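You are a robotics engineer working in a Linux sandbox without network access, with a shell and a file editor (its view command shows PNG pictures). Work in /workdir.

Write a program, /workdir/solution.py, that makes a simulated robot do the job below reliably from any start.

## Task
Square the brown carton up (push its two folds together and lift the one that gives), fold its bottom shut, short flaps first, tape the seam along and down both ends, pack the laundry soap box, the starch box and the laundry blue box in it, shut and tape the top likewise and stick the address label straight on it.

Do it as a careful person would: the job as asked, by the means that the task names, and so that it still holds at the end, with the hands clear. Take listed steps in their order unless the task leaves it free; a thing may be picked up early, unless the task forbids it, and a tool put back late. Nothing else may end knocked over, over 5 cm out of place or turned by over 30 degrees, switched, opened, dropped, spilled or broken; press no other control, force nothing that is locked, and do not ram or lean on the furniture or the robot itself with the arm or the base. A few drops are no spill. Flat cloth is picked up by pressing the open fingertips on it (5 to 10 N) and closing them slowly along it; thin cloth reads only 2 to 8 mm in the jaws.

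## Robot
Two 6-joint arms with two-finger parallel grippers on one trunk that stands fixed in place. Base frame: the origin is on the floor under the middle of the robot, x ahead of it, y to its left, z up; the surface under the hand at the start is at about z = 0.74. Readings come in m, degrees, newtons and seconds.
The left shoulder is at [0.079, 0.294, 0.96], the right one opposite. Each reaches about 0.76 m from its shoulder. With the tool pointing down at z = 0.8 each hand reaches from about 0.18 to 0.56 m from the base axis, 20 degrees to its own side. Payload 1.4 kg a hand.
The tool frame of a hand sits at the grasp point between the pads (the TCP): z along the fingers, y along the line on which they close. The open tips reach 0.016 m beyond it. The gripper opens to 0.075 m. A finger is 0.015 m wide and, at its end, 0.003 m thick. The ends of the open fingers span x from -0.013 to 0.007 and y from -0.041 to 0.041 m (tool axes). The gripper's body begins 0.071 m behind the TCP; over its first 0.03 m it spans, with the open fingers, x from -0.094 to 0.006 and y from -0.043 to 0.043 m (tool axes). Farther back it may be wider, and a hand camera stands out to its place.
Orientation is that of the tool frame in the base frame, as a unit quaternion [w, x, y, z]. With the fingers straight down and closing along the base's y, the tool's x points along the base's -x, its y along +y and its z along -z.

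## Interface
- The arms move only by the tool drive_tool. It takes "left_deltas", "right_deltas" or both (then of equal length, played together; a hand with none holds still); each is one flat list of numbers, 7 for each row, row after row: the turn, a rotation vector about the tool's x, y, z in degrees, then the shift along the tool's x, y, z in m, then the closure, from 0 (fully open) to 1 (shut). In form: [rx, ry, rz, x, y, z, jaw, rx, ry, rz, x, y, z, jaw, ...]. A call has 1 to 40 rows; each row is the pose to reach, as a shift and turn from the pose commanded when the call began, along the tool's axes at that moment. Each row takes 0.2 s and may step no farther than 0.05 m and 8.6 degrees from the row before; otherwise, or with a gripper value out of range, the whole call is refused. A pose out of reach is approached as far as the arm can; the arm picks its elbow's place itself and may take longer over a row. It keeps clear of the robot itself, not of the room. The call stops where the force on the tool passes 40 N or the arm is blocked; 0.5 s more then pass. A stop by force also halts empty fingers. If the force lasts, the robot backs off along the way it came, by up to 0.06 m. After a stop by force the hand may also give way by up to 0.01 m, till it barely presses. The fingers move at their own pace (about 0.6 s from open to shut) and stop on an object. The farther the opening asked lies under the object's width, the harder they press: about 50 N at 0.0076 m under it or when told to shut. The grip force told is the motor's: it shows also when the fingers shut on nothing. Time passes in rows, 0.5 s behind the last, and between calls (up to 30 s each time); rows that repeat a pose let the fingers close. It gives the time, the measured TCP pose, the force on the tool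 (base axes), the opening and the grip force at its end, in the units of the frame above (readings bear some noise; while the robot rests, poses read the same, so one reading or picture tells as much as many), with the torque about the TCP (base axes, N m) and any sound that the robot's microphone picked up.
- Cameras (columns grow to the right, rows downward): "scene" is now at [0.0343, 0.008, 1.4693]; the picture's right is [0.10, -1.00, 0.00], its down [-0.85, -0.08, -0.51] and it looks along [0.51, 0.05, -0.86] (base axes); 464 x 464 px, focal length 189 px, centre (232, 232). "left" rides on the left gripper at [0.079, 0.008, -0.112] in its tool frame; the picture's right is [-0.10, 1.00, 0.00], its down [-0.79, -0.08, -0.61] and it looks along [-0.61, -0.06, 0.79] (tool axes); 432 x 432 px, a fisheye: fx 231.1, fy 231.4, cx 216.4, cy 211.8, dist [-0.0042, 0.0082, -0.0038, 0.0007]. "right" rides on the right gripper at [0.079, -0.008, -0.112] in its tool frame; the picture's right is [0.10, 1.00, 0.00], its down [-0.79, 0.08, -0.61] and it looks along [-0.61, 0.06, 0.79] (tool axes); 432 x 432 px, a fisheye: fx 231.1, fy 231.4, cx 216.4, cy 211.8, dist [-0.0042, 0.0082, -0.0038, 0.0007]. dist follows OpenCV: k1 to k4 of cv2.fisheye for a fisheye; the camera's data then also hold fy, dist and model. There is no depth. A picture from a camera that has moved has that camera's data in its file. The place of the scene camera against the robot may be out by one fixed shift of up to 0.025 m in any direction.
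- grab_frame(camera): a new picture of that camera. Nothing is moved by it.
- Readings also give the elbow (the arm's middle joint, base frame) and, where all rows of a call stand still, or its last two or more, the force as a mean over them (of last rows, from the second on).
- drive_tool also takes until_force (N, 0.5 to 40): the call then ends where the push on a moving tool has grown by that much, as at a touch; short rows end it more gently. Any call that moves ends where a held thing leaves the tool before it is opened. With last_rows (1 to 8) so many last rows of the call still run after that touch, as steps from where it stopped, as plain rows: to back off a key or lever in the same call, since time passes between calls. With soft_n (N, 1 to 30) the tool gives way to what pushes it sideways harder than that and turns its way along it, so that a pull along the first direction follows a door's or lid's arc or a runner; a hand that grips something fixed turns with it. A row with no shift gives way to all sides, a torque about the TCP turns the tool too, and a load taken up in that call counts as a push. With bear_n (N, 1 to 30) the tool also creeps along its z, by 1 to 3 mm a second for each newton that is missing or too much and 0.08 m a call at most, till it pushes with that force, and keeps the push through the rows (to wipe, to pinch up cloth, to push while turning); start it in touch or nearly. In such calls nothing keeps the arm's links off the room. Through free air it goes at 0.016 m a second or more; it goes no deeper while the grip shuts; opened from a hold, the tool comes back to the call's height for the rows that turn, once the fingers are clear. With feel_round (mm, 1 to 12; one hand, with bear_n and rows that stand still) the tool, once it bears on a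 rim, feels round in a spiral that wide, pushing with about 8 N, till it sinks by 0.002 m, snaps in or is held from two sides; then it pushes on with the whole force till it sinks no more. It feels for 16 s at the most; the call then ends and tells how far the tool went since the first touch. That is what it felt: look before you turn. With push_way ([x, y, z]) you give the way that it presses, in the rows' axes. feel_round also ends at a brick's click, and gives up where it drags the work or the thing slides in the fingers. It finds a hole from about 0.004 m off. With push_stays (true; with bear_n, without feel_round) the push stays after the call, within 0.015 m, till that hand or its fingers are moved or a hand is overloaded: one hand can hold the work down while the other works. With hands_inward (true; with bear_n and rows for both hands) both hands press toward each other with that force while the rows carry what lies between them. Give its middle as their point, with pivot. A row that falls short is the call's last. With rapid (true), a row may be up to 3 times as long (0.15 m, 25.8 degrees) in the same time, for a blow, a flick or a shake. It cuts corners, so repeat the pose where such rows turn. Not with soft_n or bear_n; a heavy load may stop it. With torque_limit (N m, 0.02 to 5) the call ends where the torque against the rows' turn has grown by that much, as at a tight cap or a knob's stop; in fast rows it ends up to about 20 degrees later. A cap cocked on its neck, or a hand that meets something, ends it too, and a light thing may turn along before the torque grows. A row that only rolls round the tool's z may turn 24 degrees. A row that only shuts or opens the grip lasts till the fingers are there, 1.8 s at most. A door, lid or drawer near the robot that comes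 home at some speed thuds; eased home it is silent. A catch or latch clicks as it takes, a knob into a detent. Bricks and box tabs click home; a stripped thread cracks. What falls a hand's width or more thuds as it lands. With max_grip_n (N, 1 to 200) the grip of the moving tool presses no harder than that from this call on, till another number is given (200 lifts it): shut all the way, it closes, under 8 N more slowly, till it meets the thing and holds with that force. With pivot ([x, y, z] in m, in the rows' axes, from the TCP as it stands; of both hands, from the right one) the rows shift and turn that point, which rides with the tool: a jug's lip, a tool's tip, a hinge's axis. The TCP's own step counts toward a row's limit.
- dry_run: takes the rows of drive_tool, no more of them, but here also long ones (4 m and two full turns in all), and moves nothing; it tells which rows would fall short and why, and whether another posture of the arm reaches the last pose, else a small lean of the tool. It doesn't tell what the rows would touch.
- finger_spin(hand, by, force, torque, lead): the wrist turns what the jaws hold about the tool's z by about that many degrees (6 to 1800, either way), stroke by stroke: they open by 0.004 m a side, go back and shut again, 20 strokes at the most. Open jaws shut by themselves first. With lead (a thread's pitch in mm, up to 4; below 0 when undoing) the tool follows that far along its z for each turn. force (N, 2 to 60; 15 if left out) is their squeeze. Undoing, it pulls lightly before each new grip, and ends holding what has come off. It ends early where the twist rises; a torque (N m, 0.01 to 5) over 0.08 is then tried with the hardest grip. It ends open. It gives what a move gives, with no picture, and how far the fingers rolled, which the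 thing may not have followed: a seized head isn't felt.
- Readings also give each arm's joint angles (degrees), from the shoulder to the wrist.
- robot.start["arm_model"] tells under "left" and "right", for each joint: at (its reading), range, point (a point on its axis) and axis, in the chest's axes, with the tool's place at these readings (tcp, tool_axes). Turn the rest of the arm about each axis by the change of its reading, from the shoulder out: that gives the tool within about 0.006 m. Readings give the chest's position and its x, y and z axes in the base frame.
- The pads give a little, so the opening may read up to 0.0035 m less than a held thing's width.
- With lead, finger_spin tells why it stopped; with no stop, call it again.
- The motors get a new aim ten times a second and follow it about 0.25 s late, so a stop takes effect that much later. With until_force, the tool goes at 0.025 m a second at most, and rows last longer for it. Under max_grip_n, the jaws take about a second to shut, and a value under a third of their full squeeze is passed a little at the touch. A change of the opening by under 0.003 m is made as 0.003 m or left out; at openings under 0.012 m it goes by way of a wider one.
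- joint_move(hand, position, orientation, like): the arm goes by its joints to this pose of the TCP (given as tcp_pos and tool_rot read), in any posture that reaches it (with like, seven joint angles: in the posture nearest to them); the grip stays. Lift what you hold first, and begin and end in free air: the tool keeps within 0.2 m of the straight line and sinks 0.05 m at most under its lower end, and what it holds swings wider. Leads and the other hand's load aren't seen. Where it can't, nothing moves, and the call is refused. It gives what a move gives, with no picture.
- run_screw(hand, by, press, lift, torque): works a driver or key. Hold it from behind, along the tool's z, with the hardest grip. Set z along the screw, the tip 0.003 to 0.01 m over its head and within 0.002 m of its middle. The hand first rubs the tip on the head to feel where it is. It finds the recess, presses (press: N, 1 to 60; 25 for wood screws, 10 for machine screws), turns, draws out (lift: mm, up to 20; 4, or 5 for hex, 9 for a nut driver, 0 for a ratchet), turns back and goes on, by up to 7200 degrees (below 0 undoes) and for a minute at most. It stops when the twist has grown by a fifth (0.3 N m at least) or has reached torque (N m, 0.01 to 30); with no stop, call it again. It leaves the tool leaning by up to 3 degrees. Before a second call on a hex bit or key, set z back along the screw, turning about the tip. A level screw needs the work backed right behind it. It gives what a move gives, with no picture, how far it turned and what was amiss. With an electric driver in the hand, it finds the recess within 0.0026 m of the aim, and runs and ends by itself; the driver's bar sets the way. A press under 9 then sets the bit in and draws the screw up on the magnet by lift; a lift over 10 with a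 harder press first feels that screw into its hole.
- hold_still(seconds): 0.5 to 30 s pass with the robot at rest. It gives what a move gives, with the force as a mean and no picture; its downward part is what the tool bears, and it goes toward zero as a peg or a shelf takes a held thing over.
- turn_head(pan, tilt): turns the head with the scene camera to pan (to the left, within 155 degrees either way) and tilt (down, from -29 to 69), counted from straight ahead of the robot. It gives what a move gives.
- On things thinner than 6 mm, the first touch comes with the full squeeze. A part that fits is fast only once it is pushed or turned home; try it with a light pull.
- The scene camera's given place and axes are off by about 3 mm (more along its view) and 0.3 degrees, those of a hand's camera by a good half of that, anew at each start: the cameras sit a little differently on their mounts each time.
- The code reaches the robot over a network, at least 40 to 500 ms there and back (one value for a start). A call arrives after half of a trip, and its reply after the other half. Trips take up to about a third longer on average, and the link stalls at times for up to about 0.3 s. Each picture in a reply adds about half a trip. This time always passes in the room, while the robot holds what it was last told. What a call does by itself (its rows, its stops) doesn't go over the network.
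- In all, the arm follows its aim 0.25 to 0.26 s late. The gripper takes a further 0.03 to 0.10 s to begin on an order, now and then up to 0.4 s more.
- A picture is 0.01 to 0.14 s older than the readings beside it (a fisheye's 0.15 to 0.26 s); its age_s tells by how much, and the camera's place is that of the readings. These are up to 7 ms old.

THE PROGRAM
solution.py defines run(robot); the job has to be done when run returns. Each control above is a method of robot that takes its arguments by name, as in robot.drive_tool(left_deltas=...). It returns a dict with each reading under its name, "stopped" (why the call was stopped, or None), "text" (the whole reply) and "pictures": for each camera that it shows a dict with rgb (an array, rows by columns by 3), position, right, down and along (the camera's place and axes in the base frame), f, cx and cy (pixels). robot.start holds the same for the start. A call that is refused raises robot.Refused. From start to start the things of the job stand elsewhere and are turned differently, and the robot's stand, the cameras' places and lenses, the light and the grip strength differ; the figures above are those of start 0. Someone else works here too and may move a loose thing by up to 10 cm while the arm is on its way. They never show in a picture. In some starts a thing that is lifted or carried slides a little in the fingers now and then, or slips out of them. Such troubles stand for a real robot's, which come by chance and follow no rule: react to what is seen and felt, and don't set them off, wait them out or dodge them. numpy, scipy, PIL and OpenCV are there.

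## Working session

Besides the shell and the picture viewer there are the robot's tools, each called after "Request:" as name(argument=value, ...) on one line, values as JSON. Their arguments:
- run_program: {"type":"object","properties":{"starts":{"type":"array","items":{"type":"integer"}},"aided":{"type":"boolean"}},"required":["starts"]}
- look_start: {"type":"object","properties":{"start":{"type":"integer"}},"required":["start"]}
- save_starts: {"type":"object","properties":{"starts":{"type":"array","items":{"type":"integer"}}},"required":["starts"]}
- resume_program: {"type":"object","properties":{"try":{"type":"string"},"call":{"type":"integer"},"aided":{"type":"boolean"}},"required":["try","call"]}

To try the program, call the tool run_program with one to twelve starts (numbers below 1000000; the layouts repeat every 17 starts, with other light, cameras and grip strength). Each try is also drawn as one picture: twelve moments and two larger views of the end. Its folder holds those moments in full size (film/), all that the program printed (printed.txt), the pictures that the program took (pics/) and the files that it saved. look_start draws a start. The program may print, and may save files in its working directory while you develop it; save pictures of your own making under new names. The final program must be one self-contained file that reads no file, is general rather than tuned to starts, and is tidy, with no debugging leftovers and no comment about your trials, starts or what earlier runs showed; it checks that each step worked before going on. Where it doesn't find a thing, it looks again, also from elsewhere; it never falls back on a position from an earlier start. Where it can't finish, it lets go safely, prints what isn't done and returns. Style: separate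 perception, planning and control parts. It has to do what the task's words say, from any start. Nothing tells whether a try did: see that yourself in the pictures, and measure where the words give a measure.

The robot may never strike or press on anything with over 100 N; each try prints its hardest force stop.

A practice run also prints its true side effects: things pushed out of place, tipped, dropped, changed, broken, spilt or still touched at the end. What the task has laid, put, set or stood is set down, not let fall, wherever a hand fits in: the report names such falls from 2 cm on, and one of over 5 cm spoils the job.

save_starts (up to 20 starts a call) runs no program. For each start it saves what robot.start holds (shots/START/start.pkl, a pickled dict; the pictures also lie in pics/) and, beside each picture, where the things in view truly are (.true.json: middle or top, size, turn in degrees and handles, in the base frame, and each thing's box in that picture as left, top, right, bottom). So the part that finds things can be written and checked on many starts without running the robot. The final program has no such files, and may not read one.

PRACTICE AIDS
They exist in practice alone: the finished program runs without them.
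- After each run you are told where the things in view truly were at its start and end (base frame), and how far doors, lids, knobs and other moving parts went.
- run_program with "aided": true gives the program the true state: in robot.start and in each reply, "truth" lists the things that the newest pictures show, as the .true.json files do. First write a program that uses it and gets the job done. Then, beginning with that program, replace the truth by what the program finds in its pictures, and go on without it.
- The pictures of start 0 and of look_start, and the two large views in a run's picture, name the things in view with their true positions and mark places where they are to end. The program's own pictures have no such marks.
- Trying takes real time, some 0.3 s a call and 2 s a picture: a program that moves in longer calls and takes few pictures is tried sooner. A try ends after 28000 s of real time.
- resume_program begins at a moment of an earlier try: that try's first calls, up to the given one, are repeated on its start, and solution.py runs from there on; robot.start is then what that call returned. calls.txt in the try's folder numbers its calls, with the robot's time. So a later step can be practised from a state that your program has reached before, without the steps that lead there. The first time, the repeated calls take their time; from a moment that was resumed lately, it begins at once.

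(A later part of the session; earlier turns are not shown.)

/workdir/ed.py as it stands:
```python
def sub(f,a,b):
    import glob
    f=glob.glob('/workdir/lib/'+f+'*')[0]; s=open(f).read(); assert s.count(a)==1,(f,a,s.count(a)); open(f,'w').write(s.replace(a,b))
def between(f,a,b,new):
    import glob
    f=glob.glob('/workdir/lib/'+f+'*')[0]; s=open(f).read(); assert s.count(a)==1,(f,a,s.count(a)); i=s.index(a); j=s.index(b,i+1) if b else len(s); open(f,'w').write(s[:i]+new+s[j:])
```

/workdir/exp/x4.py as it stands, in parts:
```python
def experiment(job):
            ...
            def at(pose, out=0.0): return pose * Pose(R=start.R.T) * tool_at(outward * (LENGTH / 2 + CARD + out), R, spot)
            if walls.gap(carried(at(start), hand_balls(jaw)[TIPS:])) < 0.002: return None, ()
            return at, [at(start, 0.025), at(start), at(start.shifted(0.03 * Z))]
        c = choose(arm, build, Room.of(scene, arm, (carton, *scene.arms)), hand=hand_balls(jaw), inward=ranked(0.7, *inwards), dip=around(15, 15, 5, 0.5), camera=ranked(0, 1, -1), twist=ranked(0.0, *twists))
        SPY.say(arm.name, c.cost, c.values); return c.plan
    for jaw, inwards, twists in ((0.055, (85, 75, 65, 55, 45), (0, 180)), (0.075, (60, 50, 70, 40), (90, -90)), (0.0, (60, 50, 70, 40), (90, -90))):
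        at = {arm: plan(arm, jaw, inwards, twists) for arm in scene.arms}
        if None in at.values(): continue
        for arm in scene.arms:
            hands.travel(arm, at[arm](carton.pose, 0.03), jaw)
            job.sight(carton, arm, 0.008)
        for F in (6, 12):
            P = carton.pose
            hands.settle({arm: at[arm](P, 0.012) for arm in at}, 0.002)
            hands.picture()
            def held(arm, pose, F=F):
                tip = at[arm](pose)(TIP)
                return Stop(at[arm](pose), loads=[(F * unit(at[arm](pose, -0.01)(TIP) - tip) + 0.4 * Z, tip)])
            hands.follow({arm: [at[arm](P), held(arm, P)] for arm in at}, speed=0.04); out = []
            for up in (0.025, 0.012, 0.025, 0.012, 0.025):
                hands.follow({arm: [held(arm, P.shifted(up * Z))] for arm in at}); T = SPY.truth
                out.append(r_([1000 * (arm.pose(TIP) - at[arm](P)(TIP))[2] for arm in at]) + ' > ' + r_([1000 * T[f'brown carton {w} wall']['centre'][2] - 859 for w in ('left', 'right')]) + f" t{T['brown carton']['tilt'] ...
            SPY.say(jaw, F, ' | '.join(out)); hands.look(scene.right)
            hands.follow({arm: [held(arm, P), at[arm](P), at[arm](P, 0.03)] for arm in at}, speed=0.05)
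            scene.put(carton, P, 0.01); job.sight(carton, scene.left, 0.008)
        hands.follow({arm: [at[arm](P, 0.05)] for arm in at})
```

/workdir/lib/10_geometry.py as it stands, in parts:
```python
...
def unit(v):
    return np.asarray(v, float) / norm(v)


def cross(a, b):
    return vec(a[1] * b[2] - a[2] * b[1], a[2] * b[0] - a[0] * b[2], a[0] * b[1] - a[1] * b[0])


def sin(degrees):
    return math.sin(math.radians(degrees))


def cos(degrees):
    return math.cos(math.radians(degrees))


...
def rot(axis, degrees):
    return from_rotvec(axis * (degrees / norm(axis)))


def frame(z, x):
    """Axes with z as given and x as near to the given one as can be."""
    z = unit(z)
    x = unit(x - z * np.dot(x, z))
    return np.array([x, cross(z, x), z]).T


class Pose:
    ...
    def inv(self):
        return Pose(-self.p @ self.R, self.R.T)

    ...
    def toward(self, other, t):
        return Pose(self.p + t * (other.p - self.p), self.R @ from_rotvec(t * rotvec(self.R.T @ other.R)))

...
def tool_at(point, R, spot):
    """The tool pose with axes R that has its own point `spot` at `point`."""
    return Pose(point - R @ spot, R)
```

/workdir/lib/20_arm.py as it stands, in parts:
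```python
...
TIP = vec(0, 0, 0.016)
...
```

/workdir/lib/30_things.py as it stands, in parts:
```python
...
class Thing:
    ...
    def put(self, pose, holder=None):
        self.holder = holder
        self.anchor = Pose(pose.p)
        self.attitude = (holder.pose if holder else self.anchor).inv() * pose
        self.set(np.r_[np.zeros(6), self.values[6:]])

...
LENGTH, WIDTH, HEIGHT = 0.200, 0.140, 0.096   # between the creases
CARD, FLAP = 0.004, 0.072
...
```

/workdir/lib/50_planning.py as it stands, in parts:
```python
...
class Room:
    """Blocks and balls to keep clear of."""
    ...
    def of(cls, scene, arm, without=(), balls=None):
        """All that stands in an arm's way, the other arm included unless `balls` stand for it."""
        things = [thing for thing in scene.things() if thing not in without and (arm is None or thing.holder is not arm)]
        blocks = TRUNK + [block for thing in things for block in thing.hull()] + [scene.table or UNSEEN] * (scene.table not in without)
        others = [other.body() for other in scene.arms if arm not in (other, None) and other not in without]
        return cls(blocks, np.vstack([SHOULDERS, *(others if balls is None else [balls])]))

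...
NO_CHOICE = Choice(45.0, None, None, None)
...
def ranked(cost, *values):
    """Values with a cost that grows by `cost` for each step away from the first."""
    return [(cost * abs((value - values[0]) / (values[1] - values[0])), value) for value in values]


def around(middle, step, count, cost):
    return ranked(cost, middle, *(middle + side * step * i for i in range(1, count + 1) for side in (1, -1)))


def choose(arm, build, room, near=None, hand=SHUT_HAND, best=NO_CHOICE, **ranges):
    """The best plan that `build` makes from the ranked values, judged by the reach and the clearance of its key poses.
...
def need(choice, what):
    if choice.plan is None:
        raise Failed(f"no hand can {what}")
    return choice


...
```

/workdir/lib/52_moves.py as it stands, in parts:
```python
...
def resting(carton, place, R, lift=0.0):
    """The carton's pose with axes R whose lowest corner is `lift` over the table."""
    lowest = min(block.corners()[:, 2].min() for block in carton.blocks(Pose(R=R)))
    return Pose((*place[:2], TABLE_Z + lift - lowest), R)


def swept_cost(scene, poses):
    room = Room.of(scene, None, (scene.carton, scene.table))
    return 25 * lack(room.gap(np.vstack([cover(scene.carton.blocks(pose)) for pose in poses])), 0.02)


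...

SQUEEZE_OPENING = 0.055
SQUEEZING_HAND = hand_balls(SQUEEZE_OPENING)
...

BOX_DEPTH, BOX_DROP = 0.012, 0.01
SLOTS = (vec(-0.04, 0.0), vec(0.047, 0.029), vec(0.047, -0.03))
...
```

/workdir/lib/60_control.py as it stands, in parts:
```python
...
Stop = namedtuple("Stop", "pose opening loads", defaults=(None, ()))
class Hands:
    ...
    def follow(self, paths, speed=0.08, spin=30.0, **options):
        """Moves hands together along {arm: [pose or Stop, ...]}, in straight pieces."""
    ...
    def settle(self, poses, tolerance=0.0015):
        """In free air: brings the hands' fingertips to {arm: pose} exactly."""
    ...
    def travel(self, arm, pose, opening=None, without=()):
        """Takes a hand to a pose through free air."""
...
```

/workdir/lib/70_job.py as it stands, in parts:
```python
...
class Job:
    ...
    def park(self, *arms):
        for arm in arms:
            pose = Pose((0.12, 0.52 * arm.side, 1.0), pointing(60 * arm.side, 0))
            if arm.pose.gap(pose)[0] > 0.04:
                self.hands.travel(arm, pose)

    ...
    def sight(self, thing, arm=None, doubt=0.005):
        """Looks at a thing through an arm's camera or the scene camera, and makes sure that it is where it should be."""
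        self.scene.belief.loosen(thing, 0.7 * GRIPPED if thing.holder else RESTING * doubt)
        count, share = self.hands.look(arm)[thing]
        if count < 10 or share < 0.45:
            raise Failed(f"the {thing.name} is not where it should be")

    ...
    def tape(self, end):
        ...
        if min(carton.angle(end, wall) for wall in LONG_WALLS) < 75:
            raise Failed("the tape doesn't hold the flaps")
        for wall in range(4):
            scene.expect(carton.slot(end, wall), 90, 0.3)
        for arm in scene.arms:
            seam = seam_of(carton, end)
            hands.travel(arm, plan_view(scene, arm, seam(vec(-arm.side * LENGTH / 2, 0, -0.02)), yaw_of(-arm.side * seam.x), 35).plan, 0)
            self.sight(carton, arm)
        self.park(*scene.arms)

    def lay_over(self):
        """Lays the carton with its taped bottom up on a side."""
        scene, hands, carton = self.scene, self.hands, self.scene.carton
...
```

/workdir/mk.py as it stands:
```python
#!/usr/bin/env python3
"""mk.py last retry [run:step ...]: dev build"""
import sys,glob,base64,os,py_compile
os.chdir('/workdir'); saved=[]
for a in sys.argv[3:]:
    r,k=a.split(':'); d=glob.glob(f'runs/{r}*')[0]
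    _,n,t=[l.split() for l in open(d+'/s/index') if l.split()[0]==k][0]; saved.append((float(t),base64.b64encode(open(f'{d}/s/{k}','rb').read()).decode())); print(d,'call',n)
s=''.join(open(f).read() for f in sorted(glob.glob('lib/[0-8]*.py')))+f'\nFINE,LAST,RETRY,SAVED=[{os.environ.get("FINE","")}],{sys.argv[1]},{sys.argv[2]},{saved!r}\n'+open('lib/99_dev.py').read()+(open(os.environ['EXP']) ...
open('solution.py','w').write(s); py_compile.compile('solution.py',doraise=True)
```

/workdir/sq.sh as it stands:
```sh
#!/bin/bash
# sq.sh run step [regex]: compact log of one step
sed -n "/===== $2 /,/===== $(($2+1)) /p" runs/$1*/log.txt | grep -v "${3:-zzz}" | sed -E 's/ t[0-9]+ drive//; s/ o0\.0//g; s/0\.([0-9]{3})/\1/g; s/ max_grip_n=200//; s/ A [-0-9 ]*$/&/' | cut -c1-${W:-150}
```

```bash
cd /workdir; cat > /tmp/e1.py <<'EOF'
from ed import *
between('52','SQUEEZE_OPENING = 0.055','BOX_DEPTH, BOX_DROP','''HANGING = 60   # the angle at which the carton hangs from the two fingertips that lay it over


def plan_squeeze(scene):
    """A fingertip on each of two opposite walls lifts the carton till it hangs aslant, and rolls it down with its flaps to the robot.

    Returns the carton's way and each hand's choice, whose plan gives the hand's pose for a place in that way.
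    """
    carton, start = scene.carton, scene.carton.pose
    best = (2 * NO_CHOICE.cost, None, [NO_CHOICE])
    for (axis, span, depth), (cost_a, yaw), (cost_b, slide) in product(((start.x, LENGTH, WIDTH), (start.y, WIDTH, LENGTH)), around(0, 20, 2, 0.7),
                                                                       ranked(1.0, 0.05, 0.02, 0.08, -0.01)):
        left = axis * np.sign(axis[1])
        ahead = cross(left, Z)
        spot = start.p - 0.011 * Z + 0.045 * rot(left, -HANGING) @ Z
        edge = start.inv()(start.p + (depth / 2 + CARD) * ahead - (HEIGHT / 2 + FLAP) * Z)
        goal = resting(carton, start.p + slide * X, rot(Z, yaw) @ rot(left, 90) @ start.R)
        rolling = [goal.turned(rot(rot(Z, yaw) @ left, angle - 90), goal(edge)) for angle in np.linspace(HANGING, 90, 4)]
        lifting = [resting(carton, start.toward(rolling[0], t).p, rot(Z, yaw * t) @ rot(left, HANGING * t) @ start.R, 0.008) for t in np.linspace(0, 1, 5)]
        way = [start, *lifting, *rolling]
        cost, choices = cost_a + cost_b + swept_cost(scene, way), []
        for arm in scene.arms:
            def build(inward, dip, camera, outward=arm.side * left, ahead=ahead, spot=spot + arm.side * (span / 2 + CARD) * left, way=way):
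                along = cos(dip) * ahead - sin(dip) * Z
                R = frame(cos(inward) * along - sin(inward) * outward, camera * cross(along, outward))

                def at(index, out=0.0):
                    turned = way[min(index, len(way) - 4)].R @ start.R.T
                    return tool_at((way[index] * start.inv())(spot + (out + 0.003 * cos(inward)) * outward), turned @ R, TIP)

                return at, [at(0, 0.03), at(3), at(5), at(len(way) - 1), at(len(way) - 1, 0.03)]

            if cost < best[0]:
                choices.append(choose(arm, build, Room.of(scene, arm, (carton, *scene.arms)), inward=ranked(0.7, 50, 60, 40, 70, 32),
                                      dip=around(45, 15, 4, 0.3), camera=ranked(0, 1, -1)))
                cost += choices[-1].cost + NO_CHOICE.cost * (choices[-1].plan is None)
        if cost < best[0]:
            best = (cost, way, choices)
    return best[1], [need(choice, "lay the carton over") for choice in best[2]]


''')
between('70','''        for arm in scene.arms:
            hands.travel(arm, at[arm](way[0], 0.03), SQUEEZE_OPENING)''','''        self.park(*scene.arms)
        self.sight(carton)

    def hand_on''','''        for arm in scene.arms:
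            hands.travel(arm, at[arm](0, 0.03), 0)
            self.sight(carton, arm, 0.008)
        way[0], last = carton.pose, len(way) - 1
        hands.settle({arm: at[arm](0, 0.012) for arm in at}, 0.002)

        def held(arm, index):
            tip = at[arm](index)(TIP)
            return Stop(at[arm](index), loads=[(9 * unit(at[arm](index, -0.01)(TIP) - tip) + 0.4 * Z, tip)])

        hands.follow({arm: [at[arm](0), held(arm, 0)] for arm in at}, speed=0.04)
        hands.follow({arm: [held(arm, index) for index in range(1, last + 1)] for arm in at}, speed=0.06, spin=20)
        hands.follow({arm: [at[arm](last), at[arm](last, 0.03)] for arm in at}, speed=0.05)
        scene.put(carton, way[last], 0.012)
''')
EOF
python3 /tmp/e1.py; FINE=8 ./mk.py 9 0 076_start0:8
```

```text
runs/076_start0 call 192
```

Request:
resume_program(try="076_start0", call=192, aided=true)

```text
start 0: the program ran to its end; ended at 464 s after 60 calls; force stops 0; side effects: none; picture: runs/082_start0/film.png
truly, at the start (base frame, m): brown carton middle [0.445, -0.088, 0.742], turned -88.0 degrees; laundry soap box middle [0.358, 0.17, 0.755], turned -145.0 degrees; brown carton inside top [0.403, -0.09, 0.813], turned -88.0 degrees; starch box middle [0.535, 0.088, 0.758], turned -168.0 degrees; laundry blue box middle [0.346, 0.267, 0.757], turned 44.0 degrees; address label middle [0.499, 0.217, 0.815], turned -71.0 degrees; brown carton left bottom flap middle [0.364, -0.061, 0.748], turned to 0.0 degrees (shut 90.0, open 0.0); label feeder middle [0.523, 0.225, 0.777], turned -71.0 degrees; brown carton front bottom flap middle [0.361, -0.092, 0.742], turned to 0.0 degrees (shut 90.0, open 0.0); brown carton left wall middle [0.444, -0.058, 0.748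], turned to 2.0 degrees (shut 90.0, open 0.0); brown carton back bottom flap middle [0.366, -0.231, 0.751], turned to 0.0 degrees (shut 90.0, open 0.0); brown carton back wall middle [0.45, -0.228, 0.751], turned to 178.0 degrees (shut 90.0, open 0.0); brown carton left top flap middle [0.524, -0.055, 0.748], turned to 0.0 degrees (shut 90.0, open 0.0); brown carton front top flap middle [0.529, -0.085, 0.742], turned to 0.0 degrees (shut 90.0, open 0.0); brown carton back top flap middle [0.534, -0.225, 0.751], turned to 0.0 degrees (shut 90.0, open 0.0)
truly, at the end (base frame, m): brown carton middle [0.513, -0.15, 0.79], turned -57.0 degrees; laundry soap box middle [0.358, 0.17, 0.755], turned -145.0 degrees; brown carton inside top [0.453, -0.189, 0.748], turned -57.0 degrees; starch box middle [0.535, 0.088, 0.758], turned -168.0 degrees; laundry blue box middle [0.346, 0.267, 0.757], turned 44.0 degrees; address label middle [0.499, 0.217, 0.815], turned -71.0 degrees; brown carton back top flap middle [0.395, -0.23, 0.874], turned to 1.1 degrees (shut 90.0, open 0.0); brown carton back wall middle [0.394, -0.231, 0.79], turned to 91.4 degrees (shut 90.0, open 0.0)
truly, parts that move: brown carton left bottom flap turns from 90 (shut) to 0 (open) degrees: 0 at the start, 0 to 90 on the way, 89.7 at the end; brown carton front bottom flap turns from 90 (shut) to 0 (open) degrees: 0 at the start, 0 to 90 on the way, 90 at the end; brown carton left wall turns from 90 (shut) to 0 (open) degrees: 2 at the start, 2 to 88.6 on the way, 88.6 at the end; brown carton back bottom flap turns from 90 (shut) to 0 (open) degrees: 0 at the start, 0 to 90.3 on the way, 90 at the end; brown carton back wall turns from 90 (shut) to 0 (open) degrees: 178 at the start, 91.4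 to 178 on the way, 91.4 at the end; brown carton left top flap turns from 90 (shut) to 0 (open) degrees: 0 at the start, -0.5 to 2.1 on the way, -0.5 at the end; brown carton front top flap turns from 90 (shut) to 0 (open) degrees: 0 at the start, -17.1 to 1.3 on the way, -2.5 at the end; brown carton back top flap turns from 90 (shut) to 0 (open) degrees: 0 at the start, 0 to 1.2 on the way, 1.1 at the end
done 9
```

```bash
cd /workdir; W=170 ./sq.sh 082_start0 8 '[LR][0-9]* [LR]\[[^[]*\] $'; W=170 ./sq.sh 082_start0 9
```

```text
192 # ===== 8 lay the carton over real 0
192 # plan_squeeze left c0.6 inward=50 dip=75 camera=-1 right c2.3 inward=32 dip=15 camera=1 (1s)
193 L3 L[249 510 958 F -1 1 1] sq? B?,?,?,79 T?,?,?,? @366 -201 859 y-54 t90
195 L3 L[423 326 905 F -1 -0 1] sq88 B90,?,?,79 T0,?,?,?
196 L3 L[441 195 892 F -0 -0 2] B90,90,90,79 T0,?,?,1
197 L3 L[410 065 889 F 2 -0 1] T0,?,0,1
200 look left carton 181/0.73 [-3 1 1] A 89 90 90 90 90 0 0 0 0
208 look right carton 181/0.88 [-5 -1 1] A 89 90 90 90 90 0 0 0 0
209 L3 R3 L[309 -087 896 F -0 1 2] R[459 -291 864 F 3 -2 -1] T0,1,0,1
212 L3 R3 L[316 -099 900 F -2 2 -0] R[451 -278 868 F 3 -3 -2] @366 -202 859 y-54 t90
213 L3 R3 L[319 -100 903 F -4 7 -0] R[451 -277 869 F 2 -2 -0] @367 -204 861 y-53 t91
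214 L2 R2 L[318 -101 903 F -6 9 1] R[451 -277 868 F 6 -8 -0] @366 -204 860 y-53 t90
215 L3 R3 L[325 -098 922 F -6 6 -3] R[451 -280 889 F 3 -5 -1] @367 -206 885 y-54 t101
216 L3 R3 L[331 -091 939 F -7 9 0] R[440 -282 907 F 7 -10 -1] @362 -202 909 y-59 t113
217 L3 R3 L[338 -083 947 F -6 10 -1] R[430 -284 919 F 3 -8 -2] @359 -198 925 y-63 t125
218 L3 R3 L[345 -077 945 F -2 7 2] R[423 -284 925 F 3 -8 -1] @359 -194 935 y-67 t137
219 L3 R3 L[354 -073 939 F -6 9 0] R[418 -285 923 F 1 -7 -0] B90,90,90,78 @362 -190 937 y-71 t146
220 L3 R3 L[361 -070 931 F -6 8 1] R[414 -286 919 F 0 -6 -1] @365 -187 936 y-74 t155
221 L3 R3 L[379 -065 913 F -5 8 0] R[430 -281 904 F -0 -7 -1] @382 -182 920 y-74 t157
222 L3 R3 L[403 -059 897 F -8 10 1] R[454 -274 888 F -2 -7 -0] @411 -174 908 y-74 t168
223 L3 R3 L[425 -052 876 F -6 8 2] R[476 -267 869 F -3 -7 -1] @438 -166 891 y-74 t177
224 L2 R2 L[432 -050 870 F -6 8 1] R[482 -265 864 F -3 -7 2] @445 -163 887 y-75 t179
225 L3 R3 L[431 -047 867 F -3 1 1] R[487 -269 861 F -3 1 0] @445 -163 885 y-74 t180
226 L3 R3 L[425 -026 864 F 4 -0 -2] R[494 -290 862 F -5 0 -1] 
227 L2 R2 L[423 -018 863 F 2 -2 -2] R[497 -297 861 F -6 2 -0] 
240 look scene carton 57/0.88 [-4 4 1] A 88 90 90 90 90 0 0 0 0
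240 # ===== 9 stand the carton top up real 84
240 # ===== 9 stand the carton top up real 84
240 # goal [ 0.44 -0.19  0.79] 120
240 # plan_work_place right c58.8 camera=-1 skew=24 bend=-25 ease=0.5 (13s)
241 R23 R[300 -201 895 F -0 0 2 o74.9] 
242 look right carton 161/0.83 [-4 4 1] feeder 18/0.21 A 88 90 90 90 90 0 0 0 0
243 R2 R[303 -195 896 F -0 -2 1 o74.9] 
244 R5 R[356 -181 899 F -1 -1 2 o74.9] 
245 R3 R[365 -178 909 F -0 0 -2 o19.6] T0,1,0,0 @460 -158 890 y-75 t174
246 R1 R[366 -178 915 F -0 0 1 o2.8] T0,1,0,-17 @460 -159 888 y-75 t176
247 R20 R[524 -138 906 F 2 1 10 o2.4] B90,90,90,85 T2,1,0,1 @532 -142 804 y-61 t95
248 R3 R[523 -137 900 F 6 6 26 o2.8] sq89 B90,90,90,86 @532 -141 802 y-60 t94
249 R1 R[523 -138 896 F 4 2 19 o29.0] B90,90,90,90 T0,1,0,-2 @517 -149 790 y-58 t90
250 R4 R[501 -124 939 F -2 -3 -1 o29.7] @513 -150 790 y-57 t90
251 R24 R[113 -515 999 F 1 -1 0 o29.7] 
252 look scene carton 61/0.81 [-3 3 -0] A 88 90 90 90 90 0 0 0 -2
252 # ===== end real 149
```

```bash
cd /workdir; grep -n "rip" runs/076_start0/log.txt | head -2 | cut -c1-110; for r in runs/04[5-9]_start0 runs/05*_start0; do n=$(grep -c "rip" $r/log.txt); e=$(grep -A3 '^def main' $r/solution.py | tail -2 | tr -d '\n' | cut -c1-100); echo "$(basename $r) $n $e"; done | head -16; grep -n "0.116,-0.04\|0.116,-0.0" exp/e3[3-8].py | cut -c1-260
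```

```text
9:105 t217 drive R1 max_grip_n=200 R[0.457 -0.615 0.765 F -2 2 0 o21.7] 
23:117 # roll 135 -40 12 | bel 137 1 -36 | true 138 2 -38 L 13 ax 0 -1 | fix -1 -1 -2 grip -0 -6 0
045_start0 0     C=fold_by_end(S,A,K,BOTTOM,FRONT)    goal=placed(C,C.pose.turned(rot(Z,40)).shifted(vec(0.0,0.04
046_start0 0     S.truth.setdefault('blue tape gun',dict(centre=[0.489,-0.453,0.769],yaw=5,size=[0.307,0.125,0.05
047_start0 0     F=seam(C,BOTTOM); t=-F.R[:,0]    Q=lambda x,z,L: gun_pose(F(vec(x,0,z)),L,t)
048_start0 1     F=seam(C,BOTTOM); t=-F.R[:,0]    Q=lambda x,z,L: gun_pose(F(vec(x,0,z)),L,t)
049_start0 0     R=K['R']=Roll(S,A,seam(C,BOTTOM),K['off'])    R.go((0.114,0.018,11,-1,0),(0.102,0.018,12,0,0),(0
050_start0 0     G=A.pose('left'); A.move('left',G.shifted(0.02*Z),(G.shifted(0.06*Z)*Pose(-0.02*Z),OPEN),speed=0
051_start0 15     R=K['R']=Roll2(S,A,F,F.R.T@K['off'])    R.go((0.114,0.018,11,-1,0),(0.102,0.018,12,0,0),(0.09,0.
052_start0 12     gun_view(S,A,F(vec(0.06,0,0)),90,40,0.17); see(S,A,K)    R.go((0.0,0.012,24,0,-10),(-0.02,0.012,
053_start0 7     gun=carried(A.pose('right'),GUN_BALLS); at=F(vec(0.02,0.03,0))    _,P,info=anchor_pose('left',at
054_start0 0     R=K['R']=Roll3(S,A,F,0*Z); R.sync(-0.092,0.012,35,-2,-8)    gun=carried(A.pose('right'),GUN_BALL
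055_start0 6     R=K['R']=Roll3(S,A,F,0*Z); R.sync(-0.092,0.012,35,-2,-8)    gun=carried(A.pose('right'),GUN_BALL
056_start0 0     R.go((-0.135,-0.045,42,0,0,'xz'),(-0.14,0.0,35,0,0,'xz'),(-0.13,0.06,25,0,0,'xz'))    A.move('le
057_start0 0     view_with(S,A,'left',c,t['yaw']-90,25,0.2)    view_with(S,A,'left',c-0.02*Z,t['yaw']-160,12,0.2)
058_start0 0     P=L*label_grip(0,13,-1); Q=P.shifted(-0.04*L.R[:,1]); lab=lambda: {k:v for k,v in S.truth['addre
059_start0 0     L=F*Pose((0,0.028,0.003),rot(Z,-90)); P=L*label_grip(0,15,-1); u=F.R[:,0]; S.say(reach_margin(h,
exp/e36.py:11:    for s in ((0.116,-0.04,10,-4,0),(0.116,-0.012,10,-4,0),(0.113,0.008,10,-3,-3),(0.10,0.012,12,0,-10),(0.07,0.012,15,0,-12),(0.04,0.012,20,0,-12)):
```

```bash
cd /workdir; wc -l lib/*.py; ls; ls runs 2>/dev/null | tail -5
```

```text
   136 lib/10_geometry.py
   151 lib/20_arm.py
   196 lib/30_things.py
   316 lib/40_perception.py
   115 lib/45_scene.py
   140 lib/50_planning.py
   439 lib/52_moves.py
    76 lib/54_places.py
   132 lib/60_control.py
   475 lib/70_job.py
   104 lib/99_dev.py
  2280 total
__pycache__
armerr.pkl
dev.py
ed.py
exp
fake.py
go.sh
lay.py
layouts.py
lg.sh
lib
lib.py
lq.sh
mk.py
mk.sh
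mont.py
off.py
off1.py
off2.py
off3.py
off4.py
off5.py
old
p1.py
p2.py
pics
runs
sc.sh
shots
solution.py
sq.sh
src
start0
v
078_start0
079_start0
080_start0
081_start0
082_start0
```

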